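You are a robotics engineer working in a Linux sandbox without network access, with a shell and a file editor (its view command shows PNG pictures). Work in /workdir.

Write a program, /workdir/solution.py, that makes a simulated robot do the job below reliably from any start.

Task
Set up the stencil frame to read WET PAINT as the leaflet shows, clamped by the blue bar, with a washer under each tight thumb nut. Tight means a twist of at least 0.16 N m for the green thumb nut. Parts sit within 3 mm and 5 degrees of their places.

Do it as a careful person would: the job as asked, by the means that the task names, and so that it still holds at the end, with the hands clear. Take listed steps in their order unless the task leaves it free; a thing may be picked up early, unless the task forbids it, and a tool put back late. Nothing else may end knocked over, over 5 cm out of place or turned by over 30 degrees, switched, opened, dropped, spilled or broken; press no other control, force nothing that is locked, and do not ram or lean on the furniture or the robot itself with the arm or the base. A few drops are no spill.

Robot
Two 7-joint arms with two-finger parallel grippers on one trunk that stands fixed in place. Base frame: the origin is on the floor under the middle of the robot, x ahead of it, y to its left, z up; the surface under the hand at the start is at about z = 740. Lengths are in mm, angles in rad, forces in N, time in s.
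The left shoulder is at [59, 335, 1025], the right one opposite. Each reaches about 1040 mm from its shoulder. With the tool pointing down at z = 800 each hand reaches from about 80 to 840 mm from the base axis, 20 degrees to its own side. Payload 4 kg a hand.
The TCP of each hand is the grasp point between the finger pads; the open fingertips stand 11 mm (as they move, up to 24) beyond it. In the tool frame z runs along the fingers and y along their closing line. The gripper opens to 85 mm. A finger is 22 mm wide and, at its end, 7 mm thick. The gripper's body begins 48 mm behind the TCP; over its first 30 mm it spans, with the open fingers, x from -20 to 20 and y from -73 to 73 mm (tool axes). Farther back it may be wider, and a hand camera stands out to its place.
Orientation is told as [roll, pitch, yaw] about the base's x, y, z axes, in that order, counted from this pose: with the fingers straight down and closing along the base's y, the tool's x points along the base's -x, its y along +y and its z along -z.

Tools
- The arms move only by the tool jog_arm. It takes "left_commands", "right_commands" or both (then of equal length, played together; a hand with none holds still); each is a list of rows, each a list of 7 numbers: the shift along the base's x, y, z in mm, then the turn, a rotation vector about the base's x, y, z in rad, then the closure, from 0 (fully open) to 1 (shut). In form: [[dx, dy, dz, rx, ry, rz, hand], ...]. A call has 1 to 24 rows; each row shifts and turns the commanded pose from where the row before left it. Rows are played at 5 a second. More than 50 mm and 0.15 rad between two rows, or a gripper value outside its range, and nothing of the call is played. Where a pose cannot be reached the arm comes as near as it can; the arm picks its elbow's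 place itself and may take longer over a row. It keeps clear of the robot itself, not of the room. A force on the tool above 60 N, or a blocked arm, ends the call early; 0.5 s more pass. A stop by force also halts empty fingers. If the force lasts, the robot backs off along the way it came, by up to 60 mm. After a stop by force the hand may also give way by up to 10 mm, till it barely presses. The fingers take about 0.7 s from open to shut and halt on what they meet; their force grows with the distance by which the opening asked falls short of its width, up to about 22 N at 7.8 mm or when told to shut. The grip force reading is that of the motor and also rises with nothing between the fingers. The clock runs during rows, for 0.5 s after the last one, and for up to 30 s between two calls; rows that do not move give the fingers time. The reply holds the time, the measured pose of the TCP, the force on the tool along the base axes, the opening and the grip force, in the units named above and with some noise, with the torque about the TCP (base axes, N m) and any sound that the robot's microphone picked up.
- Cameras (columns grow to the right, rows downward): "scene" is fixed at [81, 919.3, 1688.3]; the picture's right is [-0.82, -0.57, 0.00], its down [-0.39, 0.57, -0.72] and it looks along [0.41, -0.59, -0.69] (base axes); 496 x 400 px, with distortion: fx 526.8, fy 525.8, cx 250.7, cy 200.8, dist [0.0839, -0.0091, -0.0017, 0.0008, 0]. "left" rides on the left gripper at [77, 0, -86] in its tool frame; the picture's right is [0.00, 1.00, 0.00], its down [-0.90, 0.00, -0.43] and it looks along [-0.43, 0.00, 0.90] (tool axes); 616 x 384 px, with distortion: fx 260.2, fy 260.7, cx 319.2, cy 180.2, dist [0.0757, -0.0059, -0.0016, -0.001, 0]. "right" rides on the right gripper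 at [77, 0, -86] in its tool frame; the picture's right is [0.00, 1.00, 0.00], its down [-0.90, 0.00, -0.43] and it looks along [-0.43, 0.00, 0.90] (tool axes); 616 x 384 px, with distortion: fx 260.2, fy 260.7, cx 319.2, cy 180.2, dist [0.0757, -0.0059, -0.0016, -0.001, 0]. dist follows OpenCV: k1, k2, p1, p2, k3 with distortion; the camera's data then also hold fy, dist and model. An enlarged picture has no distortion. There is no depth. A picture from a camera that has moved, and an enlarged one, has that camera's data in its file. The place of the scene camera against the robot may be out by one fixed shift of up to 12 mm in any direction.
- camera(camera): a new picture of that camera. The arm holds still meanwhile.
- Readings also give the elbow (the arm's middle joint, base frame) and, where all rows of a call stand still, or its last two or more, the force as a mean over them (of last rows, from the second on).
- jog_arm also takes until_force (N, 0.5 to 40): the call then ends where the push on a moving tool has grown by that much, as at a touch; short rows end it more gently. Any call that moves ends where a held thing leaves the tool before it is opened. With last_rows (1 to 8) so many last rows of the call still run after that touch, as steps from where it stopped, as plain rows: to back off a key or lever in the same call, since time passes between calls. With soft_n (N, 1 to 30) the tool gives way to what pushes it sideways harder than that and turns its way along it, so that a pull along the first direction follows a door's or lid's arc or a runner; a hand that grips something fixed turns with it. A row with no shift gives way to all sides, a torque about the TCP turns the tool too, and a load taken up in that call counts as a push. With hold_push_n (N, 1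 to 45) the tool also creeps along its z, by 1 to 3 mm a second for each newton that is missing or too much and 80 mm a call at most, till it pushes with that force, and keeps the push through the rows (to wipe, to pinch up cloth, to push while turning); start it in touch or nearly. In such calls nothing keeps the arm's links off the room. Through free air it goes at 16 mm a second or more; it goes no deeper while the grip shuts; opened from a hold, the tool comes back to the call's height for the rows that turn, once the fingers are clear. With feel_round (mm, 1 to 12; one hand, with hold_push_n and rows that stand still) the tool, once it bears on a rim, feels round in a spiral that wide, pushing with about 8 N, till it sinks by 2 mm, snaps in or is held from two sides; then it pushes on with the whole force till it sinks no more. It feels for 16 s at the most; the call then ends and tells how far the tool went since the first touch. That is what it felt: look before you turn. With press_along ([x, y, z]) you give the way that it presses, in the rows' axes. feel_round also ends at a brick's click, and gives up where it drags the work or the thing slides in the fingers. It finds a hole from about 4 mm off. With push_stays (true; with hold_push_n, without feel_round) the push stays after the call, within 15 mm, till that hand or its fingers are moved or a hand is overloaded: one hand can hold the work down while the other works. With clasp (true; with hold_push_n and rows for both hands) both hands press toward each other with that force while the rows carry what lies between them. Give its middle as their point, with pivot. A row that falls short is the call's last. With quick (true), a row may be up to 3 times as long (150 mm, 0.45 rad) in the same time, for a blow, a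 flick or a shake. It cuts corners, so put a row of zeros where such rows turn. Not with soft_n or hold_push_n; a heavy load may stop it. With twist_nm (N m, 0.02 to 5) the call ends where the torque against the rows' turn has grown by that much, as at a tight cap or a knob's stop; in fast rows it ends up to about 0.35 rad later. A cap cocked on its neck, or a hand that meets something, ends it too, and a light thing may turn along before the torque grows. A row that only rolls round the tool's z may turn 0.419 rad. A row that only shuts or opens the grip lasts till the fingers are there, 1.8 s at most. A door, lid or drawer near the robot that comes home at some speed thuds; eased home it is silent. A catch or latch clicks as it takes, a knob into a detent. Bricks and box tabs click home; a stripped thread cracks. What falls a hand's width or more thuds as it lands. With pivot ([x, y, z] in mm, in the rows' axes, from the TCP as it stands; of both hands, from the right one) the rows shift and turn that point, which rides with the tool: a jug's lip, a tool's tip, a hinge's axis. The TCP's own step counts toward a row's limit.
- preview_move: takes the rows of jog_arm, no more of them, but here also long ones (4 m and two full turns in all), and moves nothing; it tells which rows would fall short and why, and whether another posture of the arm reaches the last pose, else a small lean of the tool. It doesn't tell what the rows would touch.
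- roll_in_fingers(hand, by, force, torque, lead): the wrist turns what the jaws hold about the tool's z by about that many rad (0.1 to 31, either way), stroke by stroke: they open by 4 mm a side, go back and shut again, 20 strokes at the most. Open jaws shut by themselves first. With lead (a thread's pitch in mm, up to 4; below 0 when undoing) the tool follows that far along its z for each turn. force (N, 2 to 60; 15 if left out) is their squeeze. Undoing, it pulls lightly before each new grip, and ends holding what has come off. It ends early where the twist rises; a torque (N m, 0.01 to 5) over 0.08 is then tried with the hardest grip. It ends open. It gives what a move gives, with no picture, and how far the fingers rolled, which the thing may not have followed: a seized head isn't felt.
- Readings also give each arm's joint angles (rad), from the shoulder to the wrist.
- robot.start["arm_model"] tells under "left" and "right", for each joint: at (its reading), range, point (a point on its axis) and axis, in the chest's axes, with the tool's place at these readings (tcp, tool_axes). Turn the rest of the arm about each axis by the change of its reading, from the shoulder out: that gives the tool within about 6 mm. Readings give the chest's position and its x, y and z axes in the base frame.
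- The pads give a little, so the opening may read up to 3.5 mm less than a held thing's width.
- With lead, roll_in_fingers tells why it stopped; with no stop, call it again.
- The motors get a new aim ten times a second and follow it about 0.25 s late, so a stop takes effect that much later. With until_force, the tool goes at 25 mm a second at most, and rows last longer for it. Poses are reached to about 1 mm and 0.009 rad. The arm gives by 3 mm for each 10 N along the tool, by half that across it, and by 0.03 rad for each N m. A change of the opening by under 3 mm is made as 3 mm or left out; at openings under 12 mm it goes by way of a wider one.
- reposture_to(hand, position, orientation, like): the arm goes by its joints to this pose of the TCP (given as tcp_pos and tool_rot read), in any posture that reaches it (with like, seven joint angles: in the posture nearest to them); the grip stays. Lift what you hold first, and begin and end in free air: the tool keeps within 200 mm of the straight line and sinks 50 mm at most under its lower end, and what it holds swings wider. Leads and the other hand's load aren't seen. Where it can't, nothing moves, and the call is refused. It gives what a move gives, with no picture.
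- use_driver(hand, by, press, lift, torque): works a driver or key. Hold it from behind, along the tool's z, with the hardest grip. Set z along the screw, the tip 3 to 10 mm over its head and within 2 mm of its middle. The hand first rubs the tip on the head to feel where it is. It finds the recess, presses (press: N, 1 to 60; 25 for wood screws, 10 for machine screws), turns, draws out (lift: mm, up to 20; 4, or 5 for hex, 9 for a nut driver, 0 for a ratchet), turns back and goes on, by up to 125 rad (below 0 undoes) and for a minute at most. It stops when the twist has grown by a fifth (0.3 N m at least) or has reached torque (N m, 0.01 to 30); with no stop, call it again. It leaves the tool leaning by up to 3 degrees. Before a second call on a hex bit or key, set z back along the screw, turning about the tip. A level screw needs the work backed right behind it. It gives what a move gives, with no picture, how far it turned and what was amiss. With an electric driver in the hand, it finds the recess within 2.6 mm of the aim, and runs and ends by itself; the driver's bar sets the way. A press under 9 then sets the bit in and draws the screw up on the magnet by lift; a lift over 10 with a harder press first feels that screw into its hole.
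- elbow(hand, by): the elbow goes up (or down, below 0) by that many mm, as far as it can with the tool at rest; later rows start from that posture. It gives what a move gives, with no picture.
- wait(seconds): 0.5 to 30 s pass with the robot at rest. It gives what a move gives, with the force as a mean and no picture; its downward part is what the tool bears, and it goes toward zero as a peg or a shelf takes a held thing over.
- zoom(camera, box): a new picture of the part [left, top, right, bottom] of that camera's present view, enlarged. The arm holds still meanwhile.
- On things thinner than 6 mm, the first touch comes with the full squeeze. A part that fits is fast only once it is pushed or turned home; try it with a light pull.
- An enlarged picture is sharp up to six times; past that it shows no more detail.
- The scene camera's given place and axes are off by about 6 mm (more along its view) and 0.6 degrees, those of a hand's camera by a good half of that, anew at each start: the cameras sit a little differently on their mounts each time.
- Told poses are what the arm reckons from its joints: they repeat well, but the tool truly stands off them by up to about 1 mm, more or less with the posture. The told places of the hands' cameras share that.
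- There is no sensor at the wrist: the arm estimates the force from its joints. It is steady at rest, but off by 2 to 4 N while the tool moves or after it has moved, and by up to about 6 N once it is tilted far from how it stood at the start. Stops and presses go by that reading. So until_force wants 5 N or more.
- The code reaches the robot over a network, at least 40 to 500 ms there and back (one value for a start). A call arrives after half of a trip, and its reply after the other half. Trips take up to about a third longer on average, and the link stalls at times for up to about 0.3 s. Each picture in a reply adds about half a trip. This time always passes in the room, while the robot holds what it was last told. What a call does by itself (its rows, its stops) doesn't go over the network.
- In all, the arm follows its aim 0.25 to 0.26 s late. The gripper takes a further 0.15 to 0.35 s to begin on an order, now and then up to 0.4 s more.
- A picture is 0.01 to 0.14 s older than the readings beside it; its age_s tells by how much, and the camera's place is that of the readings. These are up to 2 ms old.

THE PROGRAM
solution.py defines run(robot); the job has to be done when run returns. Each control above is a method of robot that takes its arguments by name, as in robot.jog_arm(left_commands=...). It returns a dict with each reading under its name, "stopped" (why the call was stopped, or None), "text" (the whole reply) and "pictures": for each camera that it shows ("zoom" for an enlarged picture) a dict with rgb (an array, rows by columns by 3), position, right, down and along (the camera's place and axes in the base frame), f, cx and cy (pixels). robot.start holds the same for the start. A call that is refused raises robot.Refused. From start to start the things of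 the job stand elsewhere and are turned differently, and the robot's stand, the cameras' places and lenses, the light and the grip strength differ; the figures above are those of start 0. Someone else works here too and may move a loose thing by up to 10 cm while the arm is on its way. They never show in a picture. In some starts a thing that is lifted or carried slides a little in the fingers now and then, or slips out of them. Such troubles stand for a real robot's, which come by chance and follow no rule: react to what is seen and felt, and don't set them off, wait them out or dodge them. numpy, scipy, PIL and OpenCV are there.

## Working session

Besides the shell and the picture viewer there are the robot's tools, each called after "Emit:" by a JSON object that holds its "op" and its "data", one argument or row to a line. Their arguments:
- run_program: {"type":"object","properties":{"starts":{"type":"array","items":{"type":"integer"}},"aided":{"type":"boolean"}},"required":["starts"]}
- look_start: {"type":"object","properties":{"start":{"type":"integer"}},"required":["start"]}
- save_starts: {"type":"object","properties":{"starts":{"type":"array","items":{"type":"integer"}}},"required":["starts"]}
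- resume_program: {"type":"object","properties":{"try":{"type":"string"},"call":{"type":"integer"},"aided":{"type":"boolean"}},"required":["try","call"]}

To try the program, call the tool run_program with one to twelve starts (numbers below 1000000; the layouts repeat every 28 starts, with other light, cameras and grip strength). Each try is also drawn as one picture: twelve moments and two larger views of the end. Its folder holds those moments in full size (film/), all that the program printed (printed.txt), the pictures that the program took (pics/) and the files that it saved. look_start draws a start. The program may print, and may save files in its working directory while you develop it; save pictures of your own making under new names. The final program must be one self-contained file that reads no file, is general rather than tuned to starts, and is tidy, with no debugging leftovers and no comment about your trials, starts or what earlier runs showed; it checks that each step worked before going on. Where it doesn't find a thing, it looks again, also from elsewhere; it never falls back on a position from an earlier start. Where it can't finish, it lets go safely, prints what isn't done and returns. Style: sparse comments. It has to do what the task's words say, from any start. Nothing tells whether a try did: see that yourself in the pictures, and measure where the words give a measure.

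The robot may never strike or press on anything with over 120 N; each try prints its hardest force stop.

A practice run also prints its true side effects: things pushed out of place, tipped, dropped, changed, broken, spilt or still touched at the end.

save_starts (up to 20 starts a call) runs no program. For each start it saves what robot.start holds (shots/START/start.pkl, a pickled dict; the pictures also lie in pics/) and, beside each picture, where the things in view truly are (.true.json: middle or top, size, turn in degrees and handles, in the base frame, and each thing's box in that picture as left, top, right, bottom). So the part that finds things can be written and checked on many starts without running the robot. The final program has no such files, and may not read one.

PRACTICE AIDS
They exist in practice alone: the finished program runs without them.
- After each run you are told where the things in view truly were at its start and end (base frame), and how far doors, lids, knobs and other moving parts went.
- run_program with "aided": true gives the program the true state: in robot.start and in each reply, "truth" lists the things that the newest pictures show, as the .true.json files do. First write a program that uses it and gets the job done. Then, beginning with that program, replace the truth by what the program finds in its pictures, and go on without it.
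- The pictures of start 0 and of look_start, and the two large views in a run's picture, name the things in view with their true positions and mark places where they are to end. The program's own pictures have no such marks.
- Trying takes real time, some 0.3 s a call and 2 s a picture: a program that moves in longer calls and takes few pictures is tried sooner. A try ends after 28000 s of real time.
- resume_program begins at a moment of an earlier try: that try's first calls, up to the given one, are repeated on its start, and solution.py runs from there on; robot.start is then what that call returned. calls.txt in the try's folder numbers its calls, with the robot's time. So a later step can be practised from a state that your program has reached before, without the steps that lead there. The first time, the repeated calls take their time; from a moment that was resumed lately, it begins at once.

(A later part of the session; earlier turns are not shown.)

Emit:
{"op": "run_program", "data": {
  "starts": [1,2,3,4,5,6,8,9,10,11,12,13],
  "aided": true
}}

```text
start 1: the program ran to its end; ended at 36 s after 30 calls; force stops 0; side effects: none; picture: runs/017_start1/film.png
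truly, at the start (base frame, mm): stencil frame middle [576.0, 231.0, 761.0], turned -89.0 degrees; letter stencil middle [696.0, 81.0, 748.0], turned -94.0 degrees; letter stencil middle [681.0, 337.0, 748.0], turned -91.0 degrees; letter stencil middle [770.0, -80.0, 748.0], turned 55.0 degrees; blank stencil middle [697.0, 195.0, 748.0], turned -92.0 degrees; letter stencil middle [761.0, 503.0, 748.0], turned 53.0 degrees; letter stencil middle [689.0, 15.0, 748.0], turned -101.0 degrees; letter stencil middle [689.0, 256.0, 748.0], turned -84.0 degrees; letter stencil middle [686.0, 396.0, 748.0], turned -85.0 degrees; letter stencil middle [693.0, 139.0, 748.0], turned -89.0 degrees; blue clamp bar middle [397.0, 197.0, 746.0], turned -81.0 degrees; steel washer middle [653.0, 508.0, 757.0], turned 59.0 degrees; steel washer middle [632.0, -83.0, 757.0], turned 86.0 degrees; green thumb nut middle [593.0, 572.0, 748.0], turned -135.0 degrees; green thumb nut middle [507.0, -52.0, 748.0], turned 99.0 degrees; orange end disc middle [520.0, -240.0, 745.0], turned 90.0 degrees
truly, at the end (base frame, mm): stencil frame middle [576.0, 231.0, 761.0], turned -89.0 degrees; letter stencil middle [696.0, 81.0, 748.0], turned -94.0 degrees; letter stencil middle [681.0, 337.0, 748.0], turned -91.0 degrees; letter stencil middle [770.0, -80.0, 748.0], turned 55.0 degrees; blank stencil middle [697.0, 195.0, 748.0], turned -92.0 degrees; letter stencil middle [761.0, 503.0, 748.0], turned 53.0 degrees; letter stencil middle [689.0, 15.0, 748.0], turned -101.0 degrees; letter stencil middle [689.0, 256.0, 748.0], turned -84.0 degrees; letter stencil middle [686.0, 396.0, 748.0], turned -85.0 degrees; letter stencil middle [693.0, 139.0, 748.0], turned -89.0 degrees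; blue clamp bar middle [397.0, 197.0, 746.0], turned -81.0 degrees; steel washer middle [653.0, 508.0, 757.0], turned 59.0 degrees; steel washer middle [632.0, -83.0, 757.0], turned 86.0 degrees; green thumb nut middle [593.0, 572.0, 748.0], turned -135.0 degrees; green thumb nut middle [507.0, -52.0, 748.0], turned 99.0 degrees; washer rest middle [632.0, -83.0, 748.0], turned -94.0 degrees

start 2: the program ran to its end; ended at 38 s after 31 calls; force stops 0; side effects: none; picture: runs/017_start2/film.png
truly, at the start (base frame, mm): stencil frame middle [622.0, 143.0, 761.0], turned -89.0 degrees; letter stencil middle [754.0, 17.0, 748.0], turned -93.0 degrees; letter stencil middle [732.0, 309.0, 748.0], turned -87.0 degrees; letter stencil middle [759.0, -163.0, 748.0], turned 53.0 degrees; blank stencil middle [742.0, 164.0, 748.0], turned -91.0 degrees; letter stencil middle [754.0, 489.0, 748.0], turned 80.0 degrees; letter stencil middle [734.0, -76.0, 748.0], turned -64.0 degrees; letter stencil middle [731.0, 237.0, 748.0], turned -115.0 degrees; letter stencil middle [737.0, 396.0, 748.0], turned -96.0 degrees; letter stencil middle [747.0, 101.0, 748.0], turned 96.0 degrees; blue clamp bar middle [536.0, 65.0, 746.0], turned -92.0 degrees; steel washer middle [638.0, 410.0, 757.0], turned 80.0 degrees; steel washer middle [650.0, -151.0, 757.0], turned 78.0 degrees; green thumb nut middle [601.0, 485.0, 748.0], turned 116.0 degrees; green thumb nut middle [598.0, -133.0, 748.0], turned 90.0 degrees; orange end disc middle [570.0, -290.0, 745.0], turned 90.0 degrees
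truly, at the end (base frame, mm): stencil frame middle [622.0, 143.0, 761.0], turned -89.0 degrees; letter stencil middle [754.0, 17.0, 748.0], turned -93.0 degrees; letter stencil middle [732.0, 309.0, 748.0], turned -87.0 degrees; letter stencil middle [759.0, -163.0, 748.0], turned 53.0 degrees; blank stencil middle [742.0, 164.0, 748.0], turned -91.0 degrees; letter stencil middle [754.0, 489.0, 748.0], turned 80.0 degrees; letter stencil middle [734.0, -76.0, 748.0], turned -64.0 degrees; letter stencil middle [731.0, 237.0, 748.0], turned -115.0 degrees; letter stencil middle [737.0, 396.0, 748.0], turned -96.0 degrees; letter stencil middle [747.0, 101.0, 748.0], turned 96.0 degrees; blue clamp bar middle [536.0, 65.0, 746.0], turned -92.0 degrees; steel washer middle [638.0, 410.0, 757.0], turned 80.0 degrees; steel washer middle [650.0, -151.0, 757.0], turned 78.0 degrees; green thumb nut middle [601.0, 485.0, 748.0], turned 116.0 degrees; green thumb nut middle [598.0, -133.0, 748.0], turned 90.0 degrees; washer rest middle [650.0, -151.0, 748.0], turned -102.0 degrees

start 3: the program ran to its end; ended at 38 s after 32 calls; force stops 0; side effects: none; picture: runs/017_start3/film.png
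truly, at the start (base frame, mm): stencil frame middle [613.0, 160.0, 761.0], turned -90.0 degrees; letter stencil middle [739.0, 23.0, 748.0], turned -90.0 degrees; letter stencil middle [730.0, 292.0, 748.0], turned -84.0 degrees; letter stencil middle [598.0, -190.0, 748.0], turned 37.0 degrees; blank stencil middle [729.0, 163.0, 748.0], turned -106.0 degrees; letter stencil middle [685.0, 524.0, 748.0], turned -95.0 degrees; letter stencil middle [748.0, -66.0, 748.0], turned -93.0 degrees; letter stencil middle [741.0, 230.0, 748.0], turned -87.0 degrees; letter stencil middle [769.0, 387.0, 748.0], turned 51.0 degrees; letter stencil middle [719.0, 90.0, 748.0], turned -105.0 degrees; blue clamp bar middle [508.0, 174.0, 746.0], turned -98.0 degrees; steel washer middle [648.0, 465.0, 757.0], turned 90.0 degrees; steel washer middle [725.0, -131.0, 757.0], turned 99.0 degrees; green thumb nut middle [593.0, 466.0, 748.0], turned -178.0 degrees; green thumb nut middle [639.0, -113.0, 748.0], turned 4.0 degrees; orange end disc middle [570.0, -290.0, 745.0], turned 90.0 degrees
truly, at the end (base frame, mm): stencil frame middle [613.0, 160.0, 761.0], turned -90.0 degrees; letter stencil middle [739.0, 23.0, 748.0], turned -90.0 degrees; letter stencil middle [730.0, 292.0, 748.0], turned -84.0 degrees; letter stencil middle [598.0, -190.0, 748.0], turned 37.0 degrees; blank stencil middle [729.0, 163.0, 748.0], turned -106.0 degrees; letter stencil middle [685.0, 524.0, 748.0], turned -95.0 degrees; letter stencil middle [748.0, -66.0, 748.0], turned -93.0 degrees; letter stencil middle [741.0, 230.0, 748.0], turned -87.0 degrees; letter stencil middle [769.0, 387.0, 748.0], turned 51.0 degrees; letter stencil middle [719.0, 90.0, 748.0], turned -105.0 degrees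; blue clamp bar middle [508.0, 174.0, 746.0], turned -98.0 degrees; steel washer middle [648.0, 465.0, 757.0], turned 90.0 degrees; steel washer middle [725.0, -131.0, 757.0], turned 99.0 degrees; green thumb nut middle [593.0, 466.0, 748.0], turned -178.0 degrees; green thumb nut middle [639.0, -113.0, 748.0], turned 4.0 degrees; washer rest middle [725.0, -131.0, 748.0], turned -81.0 degrees

start 4: the program ran to its end; ended at 38 s after 30 calls; force stops 0; side effects: none; picture: runs/017_start4/film.png
truly, at the start (base frame, mm): stencil frame middle [563.0, 210.0, 761.0], turned -90.0 degrees; letter stencil middle [682.0, 72.0, 748.0], turned -92.0 degrees; letter stencil middle [674.0, 355.0, 748.0], turned -89.0 degrees; letter stencil middle [855.0, -39.0, 748.0], turned -160.0 degrees; blank stencil middle [668.0, 199.0, 748.0], turned -87.0 degrees; letter stencil middle [598.0, 535.0, 748.0], turned 84.0 degrees; letter stencil middle [673.0, -52.0, 748.0], turned -13.0 degrees; letter stencil middle [675.0, 290.0, 748.0], turned -95.0 degrees; letter stencil middle [684.0, 457.0, 748.0], turned 174.0 degrees; letter stencil middle [685.0, 137.0, 748.0], turned -84.0 degrees; blue clamp bar middle [465.0, 230.0, 746.0], turned -93.0 degrees; steel washer middle [532.0, 467.0, 757.0], turned 111.0 degrees; steel washer middle [574.0, -96.0, 757.0], turned 89.0 degrees; green thumb nut middle [442.0, 530.0, 748.0], turned 144.0 degrees; green thumb nut middle [502.0, -49.0, 748.0], turned 107.0 degrees; orange end disc middle [520.0, -240.0, 745.0], turned 90.0 degrees
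truly, at the end (base frame, mm): stencil frame middle [563.0, 210.0, 761.0], turned -90.0 degrees; letter stencil middle [682.0, 72.0, 748.0], turned -92.0 degrees; letter stencil middle [674.0, 355.0, 748.0], turned -89.0 degrees; letter stencil middle [855.0, -39.0, 748.0], turned -160.0 degrees; blank stencil middle [668.0, 199.0, 748.0], turned -87.0 degrees; letter stencil middle [598.0, 535.0, 748.0], turned 84.0 degrees; letter stencil middle [673.0, -52.0, 748.0], turned -13.0 degrees; letter stencil middle [675.0, 290.0, 748.0], turned -95.0 degrees; letter stencil middle [684.0, 457.0, 748.0], turned 174.0 degrees; letter stencil middle [685.0, 137.0, 748.0], turned -84.0 degrees; blue clamp bar middle [465.0, 230.0, 746.0], turned -93.0 degrees; steel washer middle [532.0, 467.0, 757.0], turned 111.0 degrees; steel washer middle [574.0, -96.0, 757.0], turned 89.0 degrees; green thumb nut middle [442.0, 530.0, 748.0], turned 144.0 degrees; green thumb nut middle [502.0, -49.0, 748.0], turned 107.0 degrees; washer rest middle [574.0, -96.0, 748.0], turned -91.0 degrees

start 5: the program ran to its end; ended at 42 s after 30 calls; force stops 0; side effects: none; picture: runs/017_start5/film.png
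truly, at the start (base frame, mm): stencil frame middle [607.0, 184.0, 761.0], turned -89.0 degrees; letter stencil middle [740.0, 13.0, 748.0], turned -83.0 degrees; letter stencil middle [718.0, 289.0, 748.0], turned -81.0 degrees; letter stencil middle [788.0, -196.0, 748.0], turned -118.0 degrees; blank stencil middle [735.0, 153.0, 748.0], turned -100.0 degrees; letter stencil middle [711.0, 490.0, 748.0], turned 4.0 degrees; letter stencil middle [736.0, -53.0, 748.0], turned -97.0 degrees; letter stencil middle [718.0, 222.0, 748.0], turned -80.0 degrees; letter stencil middle [758.0, 387.0, 748.0], turned 104.0 degrees; letter stencil middle [715.0, 74.0, 748.0], turned 97.0 degrees; blue clamp bar middle [499.0, 166.0, 746.0], turned -81.0 degrees; steel washer middle [520.0, 443.0, 757.0], turned 68.0 degrees; steel washer middle [556.0, -135.0, 757.0], turned 89.0 degrees; green thumb nut middle [557.0, 506.0, 748.0], turned 53.0 degrees; green thumb nut middle [640.0, -104.0, 748.0], turned -61.0 degrees; orange end disc middle [570.0, -290.0, 745.0], turned 90.0 degrees
truly, at the end (base frame, mm): stencil frame middle [607.0, 184.0, 761.0], turned -89.0 degrees; letter stencil middle [740.0, 13.0, 748.0], turned -83.0 degrees; letter stencil middle [718.0, 289.0, 748.0], turned -81.0 degrees; letter stencil middle [788.0, -196.0, 748.0], turned -118.0 degrees; blank stencil middle [735.0, 153.0, 748.0], turned -100.0 degrees; letter stencil middle [711.0, 490.0, 748.0], turned 4.0 degrees; letter stencil middle [736.0, -53.0, 748.0], turned -97.0 degrees; letter stencil middle [718.0, 222.0, 748.0], turned -80.0 degrees; letter stencil middle [758.0, 387.0, 748.0], turned 104.0 degrees; letter stencil middle [715.0, 74.0, 748.0], turned 97.0 degrees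; blue clamp bar middle [499.0, 166.0, 746.0], turned -81.0 degrees; steel washer middle [520.0, 443.0, 757.0], turned 68.0 degrees; steel washer middle [556.0, -135.0, 757.0], turned 89.0 degrees; green thumb nut middle [557.0, 506.0, 748.0], turned 53.0 degrees; green thumb nut middle [640.0, -104.0, 748.0], turned -61.0 degrees; washer rest middle [556.0, -135.0, 748.0], turned -91.0 degrees

start 6: the program crashed; ended at 32 s after 25 calls; force stops 0; side effects: none; picture: runs/017_start6/film.png
truly, at the start (base frame, mm): stencil frame middle [554.0, 76.0, 761.0], turned -90.0 degrees; letter stencil middle [661.0, -106.0, 748.0], turned -96.0 degrees; letter stencil middle [693.0, 169.0, 748.0], turned -94.0 degrees; letter stencil middle [816.0, -266.0, 748.0], turned -15.0 degrees; blank stencil middle [680.0, 48.0, 748.0], turned -92.0 degrees; letter stencil middle [700.0, 368.0, 748.0], turned -93.0 degrees; letter stencil middle [687.0, -222.0, 748.0], turned -100.0 degrees; letter stencil middle [705.0, 111.0, 748.0], turned -88.0 degrees; letter stencil middle [684.0, 265.0, 748.0], turned -124.0 degrees; letter stencil middle [664.0, -34.0, 748.0], turned -71.0 degrees; blue clamp bar middle [381.0, -56.0, 746.0], turned 80.0 degrees; steel washer middle [550.0, 369.0, 757.0], turned 108.0 degrees; steel washer middle [599.0, -207.0, 757.0], turned 70.0 degrees; green thumb nut middle [353.0, 261.0, 748.0], turned 178.0 degrees; green thumb nut middle [507.0, -184.0, 748.0], turned 141.0 degrees; orange end disc middle [520.0, -390.0, 745.0], turned 90.0 degrees
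truly, at the end (base frame, mm): stencil frame middle [554.0, 76.0, 761.0], turned -90.0 degrees; letter stencil middle [661.0, -106.0, 748.0], turned -96.0 degrees; letter stencil middle [693.0, 169.0, 748.0], turned -94.0 degrees; letter stencil middle [816.0, -266.0, 748.0], turned -15.0 degrees; blank stencil middle [680.0, 48.0, 748.0], turned -92.0 degrees; letter stencil middle [700.0, 368.0, 748.0], turned -93.0 degrees; letter stencil middle [687.0, -222.0, 748.0], turned -100.0 degrees; letter stencil middle [705.0, 111.0, 748.0], turned -88.0 degrees; letter stencil middle [684.0, 265.0, 748.0], turned -124.0 degrees; letter stencil middle [664.0, -34.0, 748.0], turned -71.0 degrees; blue clamp bar middle [381.0, -56.0, 746.0], turned 80.0 degrees; steel washer middle [550.0, 369.0, 757.0], turned 108.0 degrees; steel washer middle [599.0, -207.0, 757.0], turned 70.0 degrees; green thumb nut middle [353.0, 261.0, 748.0], turned 178.0 degrees; green thumb nut middle [507.0, -184.0, 748.0], turned 141.0 degrees; washer rest middle [599.0, -207.0, 748.0], turned -110.0 degrees
Traceback (most recent call last):
  File "solution.py", line 237, in run
    R.move(tool((F[0]-50,F[1]-130,900),-PI/2));snap(R,"R2")
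    ~~~~~~^^^^^^^^^^^^^^^^^^^^^^^^^^^^^^^^^^^^
  File "solution.py", line 155, in move
    raise Trouble("the %s arm can't reach the pose" % self.name)
<run_path>.Trouble: the right arm can't reach the pose

start 8: the program crashed; ended at 14 s after 13 calls; force stops 0; side effects: none; picture: runs/017_start8/film.png
truly, at the start (base frame, mm): stencil frame middle [615.0, 203.0, 761.0], turned -90.0 degrees; letter stencil middle [739.0, 58.0, 748.0], turned -90.0 degrees; letter stencil middle [733.0, 361.0, 748.0], turned -85.0 degrees; letter stencil middle [737.0, -69.0, 748.0], turned -111.0 degrees; blank stencil middle [719.0, 195.0, 748.0], turned -88.0 degrees; letter stencil middle [714.0, 528.0, 748.0], turned 21.0 degrees; letter stencil middle [735.0, 3.0, 748.0], turned -89.0 degrees; letter stencil middle [734.0, 249.0, 748.0], turned -90.0 degrees; letter stencil middle [733.0, 436.0, 748.0], turned -107.0 degrees; letter stencil middle [734.0, 118.0, 748.0], turned -83.0 degrees; blue clamp bar middle [541.0, 235.0, 746.0], turned -89.0 degrees; steel washer middle [597.0, 454.0, 757.0], turned 99.0 degrees; steel washer middle [637.0, -90.0, 757.0], turned 86.0 degrees; green thumb nut middle [519.0, 518.0, 748.0], turned 142.0 degrees; green thumb nut middle [467.0, 46.0, 748.0], turned -67.0 degrees; orange end disc middle [570.0, -240.0, 745.0], turned 90.0 degrees
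truly, at the end (base frame, mm): stencil frame middle [615.0, 203.0, 761.0], turned -90.0 degrees; letter stencil middle [739.0, 58.0, 748.0], turned -90.0 degrees; letter stencil middle [733.0, 361.0, 748.0], turned -85.0 degrees; letter stencil middle [737.0, -69.0, 748.0], turned -111.0 degrees; blank stencil middle [719.0, 195.0, 748.0], turned -88.0 degrees; letter stencil middle [714.0, 528.0, 748.0], turned 21.0 degrees; letter stencil middle [735.0, 3.0, 748.0], turned -89.0 degrees; letter stencil middle [734.0, 249.0, 748.0], turned -90.0 degrees; letter stencil middle [733.0, 436.0, 748.0], turned -107.0 degrees; letter stencil middle [734.0, 118.0, 748.0], turned -83.0 degrees; blue clamp bar middle [541.0, 235.0, 746.0], turned -89.0 degrees; steel washer middle [597.0, 454.0, 757.0], turned 99.0 degrees; steel washer middle [637.0, -90.0, 757.0], turned 86.0 degrees; green thumb nut middle [519.0, 518.0, 748.0], turned 142.0 degrees; green thumb nut middle [467.0, 46.0, 748.0], turned -67.0 degrees; washer rest middle [597.0, 454.0, 748.0], turned -81.0 degrees
Traceback (most recent call last):
  File "solution.py", line 232, in run
    L.move(tool((F[0]-20,F[1]+30,900),PI/2));snap(L,"L3")
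    ~~~~~~^^^^^^^^^^^^^^^^^^^^^^^^^^^^^^^^^^
  File "solution.py", line 155, in move
    raise Trouble("the %s arm can't reach the pose" % self.name)
<run_path>.Trouble: the left arm can't reach the pose

start 9: the program crashed; ended at 36 s after 26 calls; force stops 0; side effects: none; picture: runs/017_start9/film.png
truly, at the start (base frame, mm): stencil frame middle [609.0, 67.0, 761.0], turned -92.0 degrees; letter stencil middle [751.0, -80.0, 748.0], turned -86.0 degrees; letter stencil middle [737.0, 205.0, 748.0], turned 95.0 degrees; letter stencil middle [731.0, -278.0, 748.0], turned 130.0 degrees; blank stencil middle [741.0, 66.0, 748.0], turned -87.0 degrees; letter stencil middle [719.0, 366.0, 748.0], turned -92.0 degrees; letter stencil middle [734.0, -184.0, 748.0], turned -78.0 degrees; letter stencil middle [753.0, 131.0, 748.0], turned -94.0 degrees; letter stencil middle [775.0, 286.0, 748.0], turned -90.0 degrees; letter stencil middle [730.0, 10.0, 748.0], turned -91.0 degrees; blue clamp bar middle [460.0, -50.0, 746.0], turned -97.0 degrees; steel washer middle [616.0, 338.0, 757.0], turned 83.0 degrees; steel washer middle [610.0, -237.0, 757.0], turned 107.0 degrees; green thumb nut middle [378.0, 273.0, 748.0], turned -67.0 degrees; green thumb nut middle [544.0, -257.0, 748.0], turned -120.0 degrees; orange end disc middle [570.0, -390.0, 745.0], turned 90.0 degrees
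truly, at the end (base frame, mm): stencil frame middle [609.0, 67.0, 761.0], turned -92.0 degrees; letter stencil middle [751.0, -80.0, 748.0], turned -86.0 degrees; letter stencil middle [737.0, 205.0, 748.0], turned 95.0 degrees; letter stencil middle [731.0, -278.0, 748.0], turned 130.0 degrees; blank stencil middle [741.0, 66.0, 748.0], turned -87.0 degrees; letter stencil middle [719.0, 366.0, 748.0], turned -92.0 degrees; letter stencil middle [734.0, -184.0, 748.0], turned -78.0 degrees; letter stencil middle [753.0, 131.0, 748.0], turned -94.0 degrees; letter stencil middle [775.0, 286.0, 748.0], turned -90.0 degrees; letter stencil middle [730.0, 10.0, 748.0], turned -91.0 degrees; blue clamp bar middle [460.0, -50.0, 746.0], turned -97.0 degrees; steel washer middle [616.0, 338.0, 757.0], turned 83.0 degrees; steel washer middle [610.0, -237.0, 757.0], turned 107.0 degrees; green thumb nut middle [378.0, 273.0, 748.0], turned -67.0 degrees; green thumb nut middle [544.0, -257.0, 748.0], turned -120.0 degrees; washer rest middle [610.0, -237.0, 748.0], turned -73.0 degrees
Traceback (most recent call last):
  File "solution.py", line 237, in run
    R.move(tool((F[0]-50,F[1]-130,900),-PI/2));snap(R,"R2")
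    ~~~~~~^^^^^^^^^^^^^^^^^^^^^^^^^^^^^^^^^^^^
  File "solution.py", line 155, in move
    raise Trouble("the %s arm can't reach the pose" % self.name)
<run_path>.Trouble: the right arm can't reach the pose

start 10: the program ran to its end; ended at 37 s after 31 calls; force stops 0; side effects: none; picture: runs/017_start10/film.png
truly, at the start (base frame, mm): stencil frame middle [564.0, 161.0, 761.0], turned -90.0 degrees; letter stencil middle [684.0, 25.0, 748.0], turned -95.0 degrees; letter stencil middle [681.0, 297.0, 748.0], turned -86.0 degrees; letter stencil middle [804.0, -196.0, 748.0], turned 130.0 degrees; blank stencil middle [693.0, 157.0, 748.0], turned -92.0 degrees; letter stencil middle [691.0, 474.0, 748.0], turned -58.0 degrees; letter stencil middle [669.0, -94.0, 748.0], turned -116.0 degrees; letter stencil middle [678.0, 224.0, 748.0], turned -105.0 degrees; letter stencil middle [715.0, 361.0, 748.0], turned -80.0 degrees; letter stencil middle [676.0, 99.0, 748.0], turned -87.0 degrees; blue clamp bar middle [456.0, 106.0, 746.0], turned -93.0 degrees; steel washer middle [585.0, 477.0, 757.0], turned 92.0 degrees; steel washer middle [563.0, -116.0, 757.0], turned 101.0 degrees; green thumb nut middle [437.0, 380.0, 748.0], turned 80.0 degrees; green thumb nut middle [572.0, -192.0, 748.0], turned 124.0 degrees; washer rest middle [563.0, -116.0, 748.0], turned -79.0 degrees
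truly, at the end (base frame, mm): stencil frame middle [564.0, 161.0, 761.0], turned -90.0 degrees; letter stencil middle [684.0, 25.0, 748.0], turned -95.0 degrees; letter stencil middle [681.0, 297.0, 748.0], turned -86.0 degrees; letter stencil middle [804.0, -196.0, 748.0], turned 130.0 degrees; blank stencil middle [693.0, 157.0, 748.0], turned -92.0 degrees; letter stencil middle [691.0, 474.0, 748.0], turned -58.0 degrees; letter stencil middle [669.0, -94.0, 748.0], turned -116.0 degrees; letter stencil middle [678.0, 224.0, 748.0], turned -105.0 degrees; letter stencil middle [715.0, 361.0, 748.0], turned -80.0 degrees; letter stencil middle [676.0, 99.0, 748.0], turned -87.0 degrees; blue clamp bar middle [456.0, 106.0, 746.0], turned -93.0 degrees; steel washer middle [585.0, 477.0, 757.0], turned 92.0 degrees; steel washer middle [563.0, -116.0, 757.0], turned 101.0 degrees; green thumb nut middle [437.0, 380.0, 748.0], turned 80.0 degrees; green thumb nut middle [572.0, -192.0, 748.0], turned 124.0 degrees; washer rest middle [563.0, -116.0, 748.0], turned -79.0 degrees

start 11: the program ran to its end; ended at 42 s after 29 calls; force stops 0; side effects: none; picture: runs/017_start11/film.png
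truly, at the start (base frame, mm): stencil frame middle [603.0, 173.0, 761.0], turned -86.0 degrees; letter stencil middle [735.0, 12.0, 748.0], turned -84.0 degrees; letter stencil middle [718.0, 308.0, 748.0], turned -84.0 degrees; letter stencil middle [768.0, -179.0, 748.0], turned 108.0 degrees; blank stencil middle [735.0, 156.0, 748.0], turned -83.0 degrees; letter stencil middle [601.0, 507.0, 748.0], turned -117.0 degrees; letter stencil middle [726.0, -102.0, 748.0], turned -109.0 degrees; letter stencil middle [751.0, 217.0, 748.0], turned -88.0 degrees; letter stencil middle [750.0, 377.0, 748.0], turned -103.0 degrees; letter stencil middle [722.0, 91.0, 748.0], turned -84.0 degrees; blue clamp bar middle [436.0, 183.0, 746.0], turned -85.0 degrees; steel washer middle [690.0, 446.0, 757.0], turned 102.0 degrees; steel washer middle [557.0, -102.0, 757.0], turned 109.0 degrees; green thumb nut middle [470.0, 437.0, 748.0], turned -117.0 degrees; green thumb nut middle [473.0, -161.0, 748.0], turned 130.0 degrees; orange end disc middle [570.0, -290.0, 745.0], turned 90.0 degrees
truly, at the end (base frame, mm): stencil frame middle [603.0, 173.0, 761.0], turned -86.0 degrees; letter stencil middle [735.0, 12.0, 748.0], turned -84.0 degrees; letter stencil middle [718.0, 308.0, 748.0], turned -84.0 degrees; letter stencil middle [768.0, -179.0, 748.0], turned 108.0 degrees; blank stencil middle [735.0, 156.0, 748.0], turned -83.0 degrees; letter stencil middle [601.0, 507.0, 748.0], turned -117.0 degrees; letter stencil middle [726.0, -102.0, 748.0], turned -109.0 degrees; letter stencil middle [751.0, 217.0, 748.0], turned -88.0 degrees; letter stencil middle [750.0, 377.0, 748.0], turned -103.0 degrees; letter stencil middle [722.0, 91.0, 748.0], turned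 -84.0 degrees; blue clamp bar middle [436.0, 183.0, 746.0], turned -85.0 degrees; steel washer middle [690.0, 446.0, 757.0], turned 102.0 degrees; steel washer middle [557.0, -102.0, 757.0], turned 109.0 degrees; green thumb nut middle [470.0, 437.0, 748.0], turned -117.0 degrees; green thumb nut middle [473.0, -161.0, 748.0], turned 130.0 degrees; washer rest middle [557.0, -102.0, 748.0], turned -71.0 degrees

start 12: the program ran to its end; ended at 32 s after 29 calls; force stops 0; side effects: none; picture: runs/017_start12/film.png
truly, at the start (base frame, mm): stencil frame middle [566.0, 172.0, 761.0], turned -91.0 degrees; letter stencil middle [695.0, 17.0, 748.0], turned -99.0 degrees; letter stencil middle [677.0, 301.0, 748.0], turned -94.0 degrees; letter stencil middle [663.0, -193.0, 748.0], turned -112.0 degrees; blank stencil middle [688.0, 170.0, 748.0], turned -93.0 degrees; letter stencil middle [810.0, 484.0, 748.0], turned -117.0 degrees; letter stencil middle [670.0, -65.0, 748.0], turned -98.0 degrees; letter stencil middle [691.0, 233.0, 748.0], turned -90.0 degrees; letter stencil middle [701.0, 432.0, 748.0], turned -62.0 degrees; letter stencil middle [692.0, 107.0, 748.0], turned 81.0 degrees; blue clamp bar middle [419.0, 183.0, 746.0], turned 101.0 degrees; steel washer middle [583.0, 421.0, 757.0], turned 88.0 degrees; steel washer middle [577.0, -147.0, 757.0], turned 116.0 degrees; green thumb nut middle [403.0, 437.0, 748.0], turned -175.0 degrees; green thumb nut middle [472.0, -87.0, 748.0], turned -17.0 degrees; washer rest middle [577.0, -147.0, 748.0], turned -64.0 degrees
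truly, at the end (base frame, mm): stencil frame middle [566.0, 172.0, 761.0], turned -91.0 degrees; letter stencil middle [695.0, 17.0, 748.0], turned -99.0 degrees; letter stencil middle [677.0, 301.0, 748.0], turned -94.0 degrees; letter stencil middle [663.0, -193.0, 748.0], turned -112.0 degrees; blank stencil middle [688.0, 170.0, 748.0], turned -93.0 degrees; letter stencil middle [810.0, 484.0, 748.0], turned -117.0 degrees; letter stencil middle [670.0, -65.0, 748.0], turned -98.0 degrees; letter stencil middle [691.0, 233.0, 748.0], turned -90.0 degrees; letter stencil middle [701.0, 432.0, 748.0], turned -62.0 degrees; letter stencil middle [692.0, 107.0, 748.0], turned 81.0 degrees; blue clamp bar middle [419.0, 183.0, 746.0], turned 101.0 degrees; steel washer middle [583.0, 421.0, 757.0], turned 88.0 degrees; steel washer middle [577.0, -147.0, 757.0], turned 116.0 degrees; green thumb nut middle [403.0, 437.0, 748.0], turned -175.0 degrees; green thumb nut middle [472.0, -87.0, 748.0], turned -17.0 degrees; washer rest middle [577.0, -147.0, 748.0], turned -64.0 degrees

start 13: the program ran to its end; ended at 32 s after 29 calls; force stops 0; side effects: none; picture: runs/017_start13/film.png
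truly, at the start (base frame, mm): stencil frame middle [573.0, 84.0, 761.0], turned 90.0 degrees; letter stencil middle [684.0, -74.0, 748.0], turned -96.0 degrees; letter stencil middle [689.0, 208.0, 748.0], turned -83.0 degrees; letter stencil middle [626.0, -295.0, 748.0], turned -105.0 degrees; blank stencil middle [674.0, 64.0, 748.0], turned -87.0 degrees; letter stencil middle [689.0, 386.0, 748.0], turned 88.0 degrees; letter stencil middle [670.0, -167.0, 748.0], turned -96.0 degrees; letter stencil middle [682.0, 122.0, 748.0], turned -90.0 degrees; letter stencil middle [680.0, 292.0, 748.0], turned -89.0 degrees; letter stencil middle [675.0, -9.0, 748.0], turned -87.0 degrees; blue clamp bar middle [357.0, -6.0, 746.0], turned -52.0 degrees; steel washer middle [583.0, 347.0, 757.0], turned 100.0 degrees; steel washer middle [620.0, -230.0, 757.0], turned 93.0 degrees; green thumb nut middle [475.0, 254.0, 748.0], turned -25.0 degrees; green thumb nut middle [507.0, -236.0, 748.0], turned 121.0 degrees; stencil leaflet middle [852.0, 74.0, 873.0], turned -92.0 degrees
truly, at the end (base frame, mm): stencil frame middle [573.0, 84.0, 761.0], turned 90.0 degrees; letter stencil middle [684.0, -74.0, 748.0], turned -96.0 degrees; letter stencil middle [689.0, 208.0, 748.0], turned -83.0 degrees; letter stencil middle [626.0, -295.0, 748.0], turned -105.0 degrees; blank stencil middle [674.0, 64.0, 748.0], turned -87.0 degrees; letter stencil middle [689.0, 386.0, 748.0], turned 88.0 degrees; letter stencil middle [670.0, -167.0, 748.0], turned -96.0 degrees; letter stencil middle [682.0, 122.0, 748.0], turned -90.0 degrees; letter stencil middle [680.0, 292.0, 748.0], turned -89.0 degrees; letter stencil middle [675.0, -9.0, 748.0], turned -87.0 degrees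; blue clamp bar middle [357.0, -6.0, 746.0], turned -52.0 degrees; steel washer middle [583.0, 347.0, 757.0], turned 100.0 degrees; steel washer middle [620.0, -230.0, 757.0], turned 93.0 degrees; green thumb nut middle [475.0, 254.0, 748.0], turned -25.0 degrees; washer rest middle [620.0, -230.0, 748.0], turned -87.0 degrees; washer rest middle [583.0, 347.0, 748.0], turned -80.0 degrees
```

```bash
cd /workdir; ls runs
```

```text
002_start1
003_start0
004_start0
005_start0
006_start0
007_start0
008_start0
009_start0
010_start0
011_start0
012_start0
013_start0
014_start0
015_start0
016_start0
017_start1
017_start10
017_start11
017_start12
017_start13
017_start2
017_start3
017_start4
017_start5
017_start6
017_start8
017_start9
```

```bash
cd /workdir; ls; ls src runs; cat src/a_core.py src/b_hand.py src/c_view.py src/z_collect.py
```

```text
base.py
cal0.npy
lay.py
montage.py
pics
runs
shots
solution.py
src
start0
t1.py
t2.py
t3.py
runs:
002_start1
003_start0
004_start0
005_start0
006_start0
007_start0
008_start0
009_start0
010_start0
011_start0
012_start0
013_start0
014_start0
015_start0
016_start0
017_start1
017_start10
017_start11
017_start12
017_start13
017_start2
017_start3
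017_start4
017_start5
017_start6
017_start8
017_start9

src:
a_core.py
b_hand.py
c_view.py
z_collect.py
"""Set up the stencil frame to read WET PAINT, clamp it, and tighten both thumb nuts."""
import cv2
import numpy as np
from scipy.ndimage import map_coordinates
from scipy.optimize import least_squares
from scipy.spatial.transform import Rotation

PI = np.pi
UP = np.array([0.0, 0.0, 1.0])
BENCH = 740.0


class Trouble(Exception):
    """A step did not work; the caller looks again and retries."""


class Dropped(Trouble):
    """The held part has left the fingers."""


# ---------------------------------------------------------------- poses

def pose(place=(0, 0, 0), yaw=0.0, lean=(0, 0, 0)):
    T = np.eye(4)
    T[:3, :3] = (Rotation.from_rotvec(lean) * Rotation.from_euler("z", yaw)).as_matrix()
    T[:3, 3] = place
    return T


DOWN = np.diag([-1.0, 1.0, -1.0, 1.0])
CAMERA = pose((77, 0, -86), PI / 2, (0, -np.radians(25.5), 0))
inv = np.linalg.inv
norm = np.linalg.norm


def tool(place, yaw=0.0, lean=(0, 0, 0)):
    return pose(place, yaw, lean) @ DOWN


def apply(T, points):
    return np.asarray(points, float) @ T[:3, :3].T + T[:3, 3]


def shifted(T, by):
    return pose(by) @ T


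def raised(T, by):
    return shifted(T, (0, 0, by))


def twist(x):
    return pose(x[:3], 0.0, x[3:6])


def untwist(T):
    return np.r_[T[:3, 3], Rotation.from_matrix(T[:3, :3]).as_rotvec()]


def yaw_and_lean(T):
    axis = np.cross(UP, T[:3, 2])
    lean = axis / max(norm(axis), 1e-9) * np.arccos(np.clip(T[2, 2], -1, 1))
    level = Rotation.from_rotvec(-lean).as_matrix() @ T[:3, :3]
    return np.arctan2(level[1, 0], level[0, 0]), lean


def yaw_of(T):
    return yaw_and_lean(T)[0]


def tilt_of(T):
    return np.arccos(np.clip(T[2, 2], -1, 1))


def apart(A, B):
    return norm(A[:2, 3] - B[:2, 3])


def grid(*axes):
    return np.stack(np.meshgrid(*axes, indexing="ij"), -1).reshape(-1, len(axes)).astype(float)


def tip_reach(opening):
    return np.interp(opening, [0, 12, 26, 42, 85], [24.0, 24.4, 23.8, 22.2, 10.7])


# ---------------------------------------------------------------- arms

class Hand:
    def __init__(self, robot, name):
        self.robot, self.name = robot, name
        self.side = 1 if name == "left" else -1
        self.mount = np.eye(4)
        self.tint = np.zeros(3)
        self.closure = 0.0
        self.held_width = None
        self.read(robot.start)
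        joints = np.array(robot.start["arm_model"][name]["point"])
        self.shoulder = joints[1] + robot.start["chest position"]
        self.span = norm(joints[3] - joints[1]) + norm(joints[5] - joints[3])
        self.wrist = norm(joints[5] - robot.start["arm_model"][name]["tcp"])

    def read(self, reply):
        self.reply = reply
        self.T = np.eye(4)
        self.T[:3, :3] = Rotation.from_euler("xyz", reply[self.name + "_tool_rot"]).as_matrix()
        self.T[:3, 3] = reply[self.name + "_tcp_pos"]
        self.T = self.T @ DOWN
        self.width = reply[self.name + "_gripper_width"]
        return reply["stopped"]

    def angles(self, T):
        """Yaw, on the branch that this wrist can take, and lean."""
        yaw, lean = yaw_and_lean(T @ DOWN)
        return self.side * ((self.side * yaw + 0.25) % (2 * PI) - 0.25), lean

    def reaches(self, T, spare=12.0):
        yaw = self.side * self.angles(T)[0]
        stretch = norm(apply(T, (0, 0, -self.wrist)) - self.shoulder)
        return 0.3 < yaw < 5.8 and 270 < stretch < self.span - spare

    def path(self, start, goal, step=40.0, turn=0.14):
        (yaw0, lean0), (yaw1, lean1) = self.angles(start), self.angles(goal)
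        shift = goal[:3, 3] - start[:3, 3]
        count = int(max(norm(shift) / step, np.hypot(yaw1 - yaw0, norm(lean1 - lean0)) / turn)) + 1
        return [tool(start[:3, 3] + s * shift, yaw0 + s * (yaw1 - yaw0), lean0 + s * (lean1 - lean0))
                for s in np.linspace(0, 1, count + 1)]

    def jog(self, steps, **options):
        """Play steps of six numbers; True if they ended at a touch that was asked for."""
        rows = [[*map(float, step), float(self.closure)] for step in steps]
        for first in range(0, len(rows), 24):
            stop = self.read(self.robot.jog_arm(**{self.name + "_commands": rows[first:first + 24]}, **options))
            if self.held_width is not None and self.width < self.held_width - max(1.1, 0.25 * self.held_width):
                self.held_width = None
                raise Dropped("the part left the fingers")
            if stop and "as much as was asked" in stop:
                return True
            if stop and "left the tool" in stop:
                self.held_width = None
                raise Dropped("the part left the fingers")
            if stop:
                raise Trouble(stop)
        return False

    def move(self, goal, step=40.0, turn=0.14, **options):
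        for _ in range(2):
            way = self.path(self.T, goal, step, turn)
            steps = [np.r_[b[:3, 3] - a[:3, 3], untwist(b @ inv(a))[3:]] for a, b in zip(way, way[1:])]
            if self.jog(steps + [np.zeros(6)], **options):
                return True
            miss = untwist(inv(goal) @ self.T)
            if norm(miss[:3]) < 4 and norm(miss[3:]) < 0.03:
                return False
        raise Trouble("the %s arm can't reach the pose" % self.name)

    def settle(self, goal, points=((0, 0, 0),), within=0.45, tries=8):
        """Work against the joints' dead band till the given tool points stand where the goal has them."""
        for _ in range(tries):
            miss = apply(goal, points) - apply(self.T, points)
            if norm(miss[:, :2], axis=1).max() < within and abs(miss[:, 2]).max() < 3 * within:
                return
            turn = untwist(goal @ inv(self.T))[3:]
            lever = apply(self.T, points).mean(0) - self.T[:3, 3]
            self.jog([0.55 * np.r_[miss.mean(0) - np.cross(turn, lever), turn]])
            within *= 1.06

    def open(self, width):
        self.held_width = None
        self.closure = float(np.clip(1 - width / 85.0, 0, 1))
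        self.jog([np.zeros(6)])

    def look(self):
        view = View(self.robot.camera(camera=self.name)["pictures"][self.name], self)
        self.T = view.tool
        self.view = view
        return view

    def zoom(self, points):
        """Enlarge the part of the last view that holds these points."""
        pixels = self.view.project(points)
        size = np.array(self.view.size, float)
        half = size / 2 * np.clip((np.ptp(pixels, axis=0) / size).max(), 1 / 6, 1)
        middle = np.clip((pixels.min(0) + pixels.max(0)) / 2, half, size - half)
        box = [int(round(v)) for v in np.r_[middle - half, middle + half]]
        return View(self.robot.zoom(camera=self.name, box=box)["pictures"]["zoom"], self)


class View:
    def __init__(self, picture, hand):
        self.picture, self.hand, self.opening = picture, hand, hand.width
        self.size = picture["rgb"].shape[1::-1]
        self.f = picture["f"]
        told = np.eye(4)
        left, _, right = np.linalg.svd(np.array([picture["right"], picture["down"], picture["along"]], float).T)
        told[:3, :3], told[:3, 3] = left @ right, picture["position"]
        self.told, self.tool = told, told @ inv(CAMERA)
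        self.T = told @ hand.mount

    def project(self, points, T=None):
        local = apply(inv(self.T if T is None else T), points)
        depth = np.maximum(local[..., 2], 1.0)
        x, y = np.clip(local[..., 0] / depth, -2.5, 2.5), np.clip(local[..., 1] / depth, -2.5, 2.5)
        if "dist" in self.picture:
            k1, k2, p1, p2, k3 = self.picture["dist"]
            r2 = np.minimum(x * x + y * y, 4.0)
            grow = 1 + r2 * (k1 + r2 * (k2 + r2 * k3))
            x, y = (x * grow + 2 * p1 * x * y + p2 * (r2 + 2 * x * x),
                    y * grow + 2 * p2 * x * y + p1 * (r2 + 2 * y * y))
        return np.stack([self.picture["cx"] - 0.5 + self.f * x,
                         self.picture["cy"] - 0.5 + self.picture.get("fy", self.f) * y], -1)

import pickle
def run(robot):
    truth=robot.start["truth"]
    things=truth if isinstance(truth,list) else truth["things"]
    F=np.array([t for t in things if t["name"]=="stencil frame"][0]["centre"])
    L,R=Hand(robot,"left"),Hand(robot,"right")
    out=[]
    def snap(h,tag,zooms=()):
        v=h.look();out.append((tag,h.name,h.width,v.picture))
        for t in zooms:
            c=np.array(t["centre"]);px=v.project(c)
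            if 20<px[0]<596 and 15<px[1]<250:
                out.append((tag+":"+t["name"],h.name,h.width,h.zoom(c+grid([-60,60],[-60,60],[0])).picture))
    parts=[t for t in things if t["name"] in("letter stencil","blank stencil","steel washer","green thumb nut")]
    L.closure=R.closure=1
    R.move(tool((400,-300,1020),-0.35))
    fwd=(0,-0.4,0)
    L.move(tool((F[0],F[1],940),0.0,fwd));snap(L,"L1",[t for t in parts if abs(t["centre"][1]-F[1])<130][::2])
    L.move(tool((F[0],F[1]+200,940),0.35,fwd));snap(L,"L2",[t for t in parts if t["centre"][1]-F[1]>130])
    L.move(tool((F[0]-20,F[1]+30,900),PI/2));snap(L,"L3")
    L.move(tool((F[0]-40,F[1],920),PI));snap(L,"L4")
    L.move(tool((F[0]-20,F[1]-30,900),1.5*PI));snap(L,"L5")
    L.move(tool((400,450,1000),PI/2))
    R.move(tool((F[0],F[1]-280,940),-0.35,fwd));snap(R,"R1",[t for t in parts if t["centre"][1]-F[1]<-130])
    R.move(tool((F[0]-50,F[1]-130,900),-PI/2));snap(R,"R2")
    R.move(tool((F[0]-50,F[1]-130,900),-PI));snap(R,"R3")
    R.move(tool((F[0]-50,F[1]-130,880),-1.5*PI));snap(R,"R4")
    pickle.dump((out,things),open("data.pkl","wb"))
```

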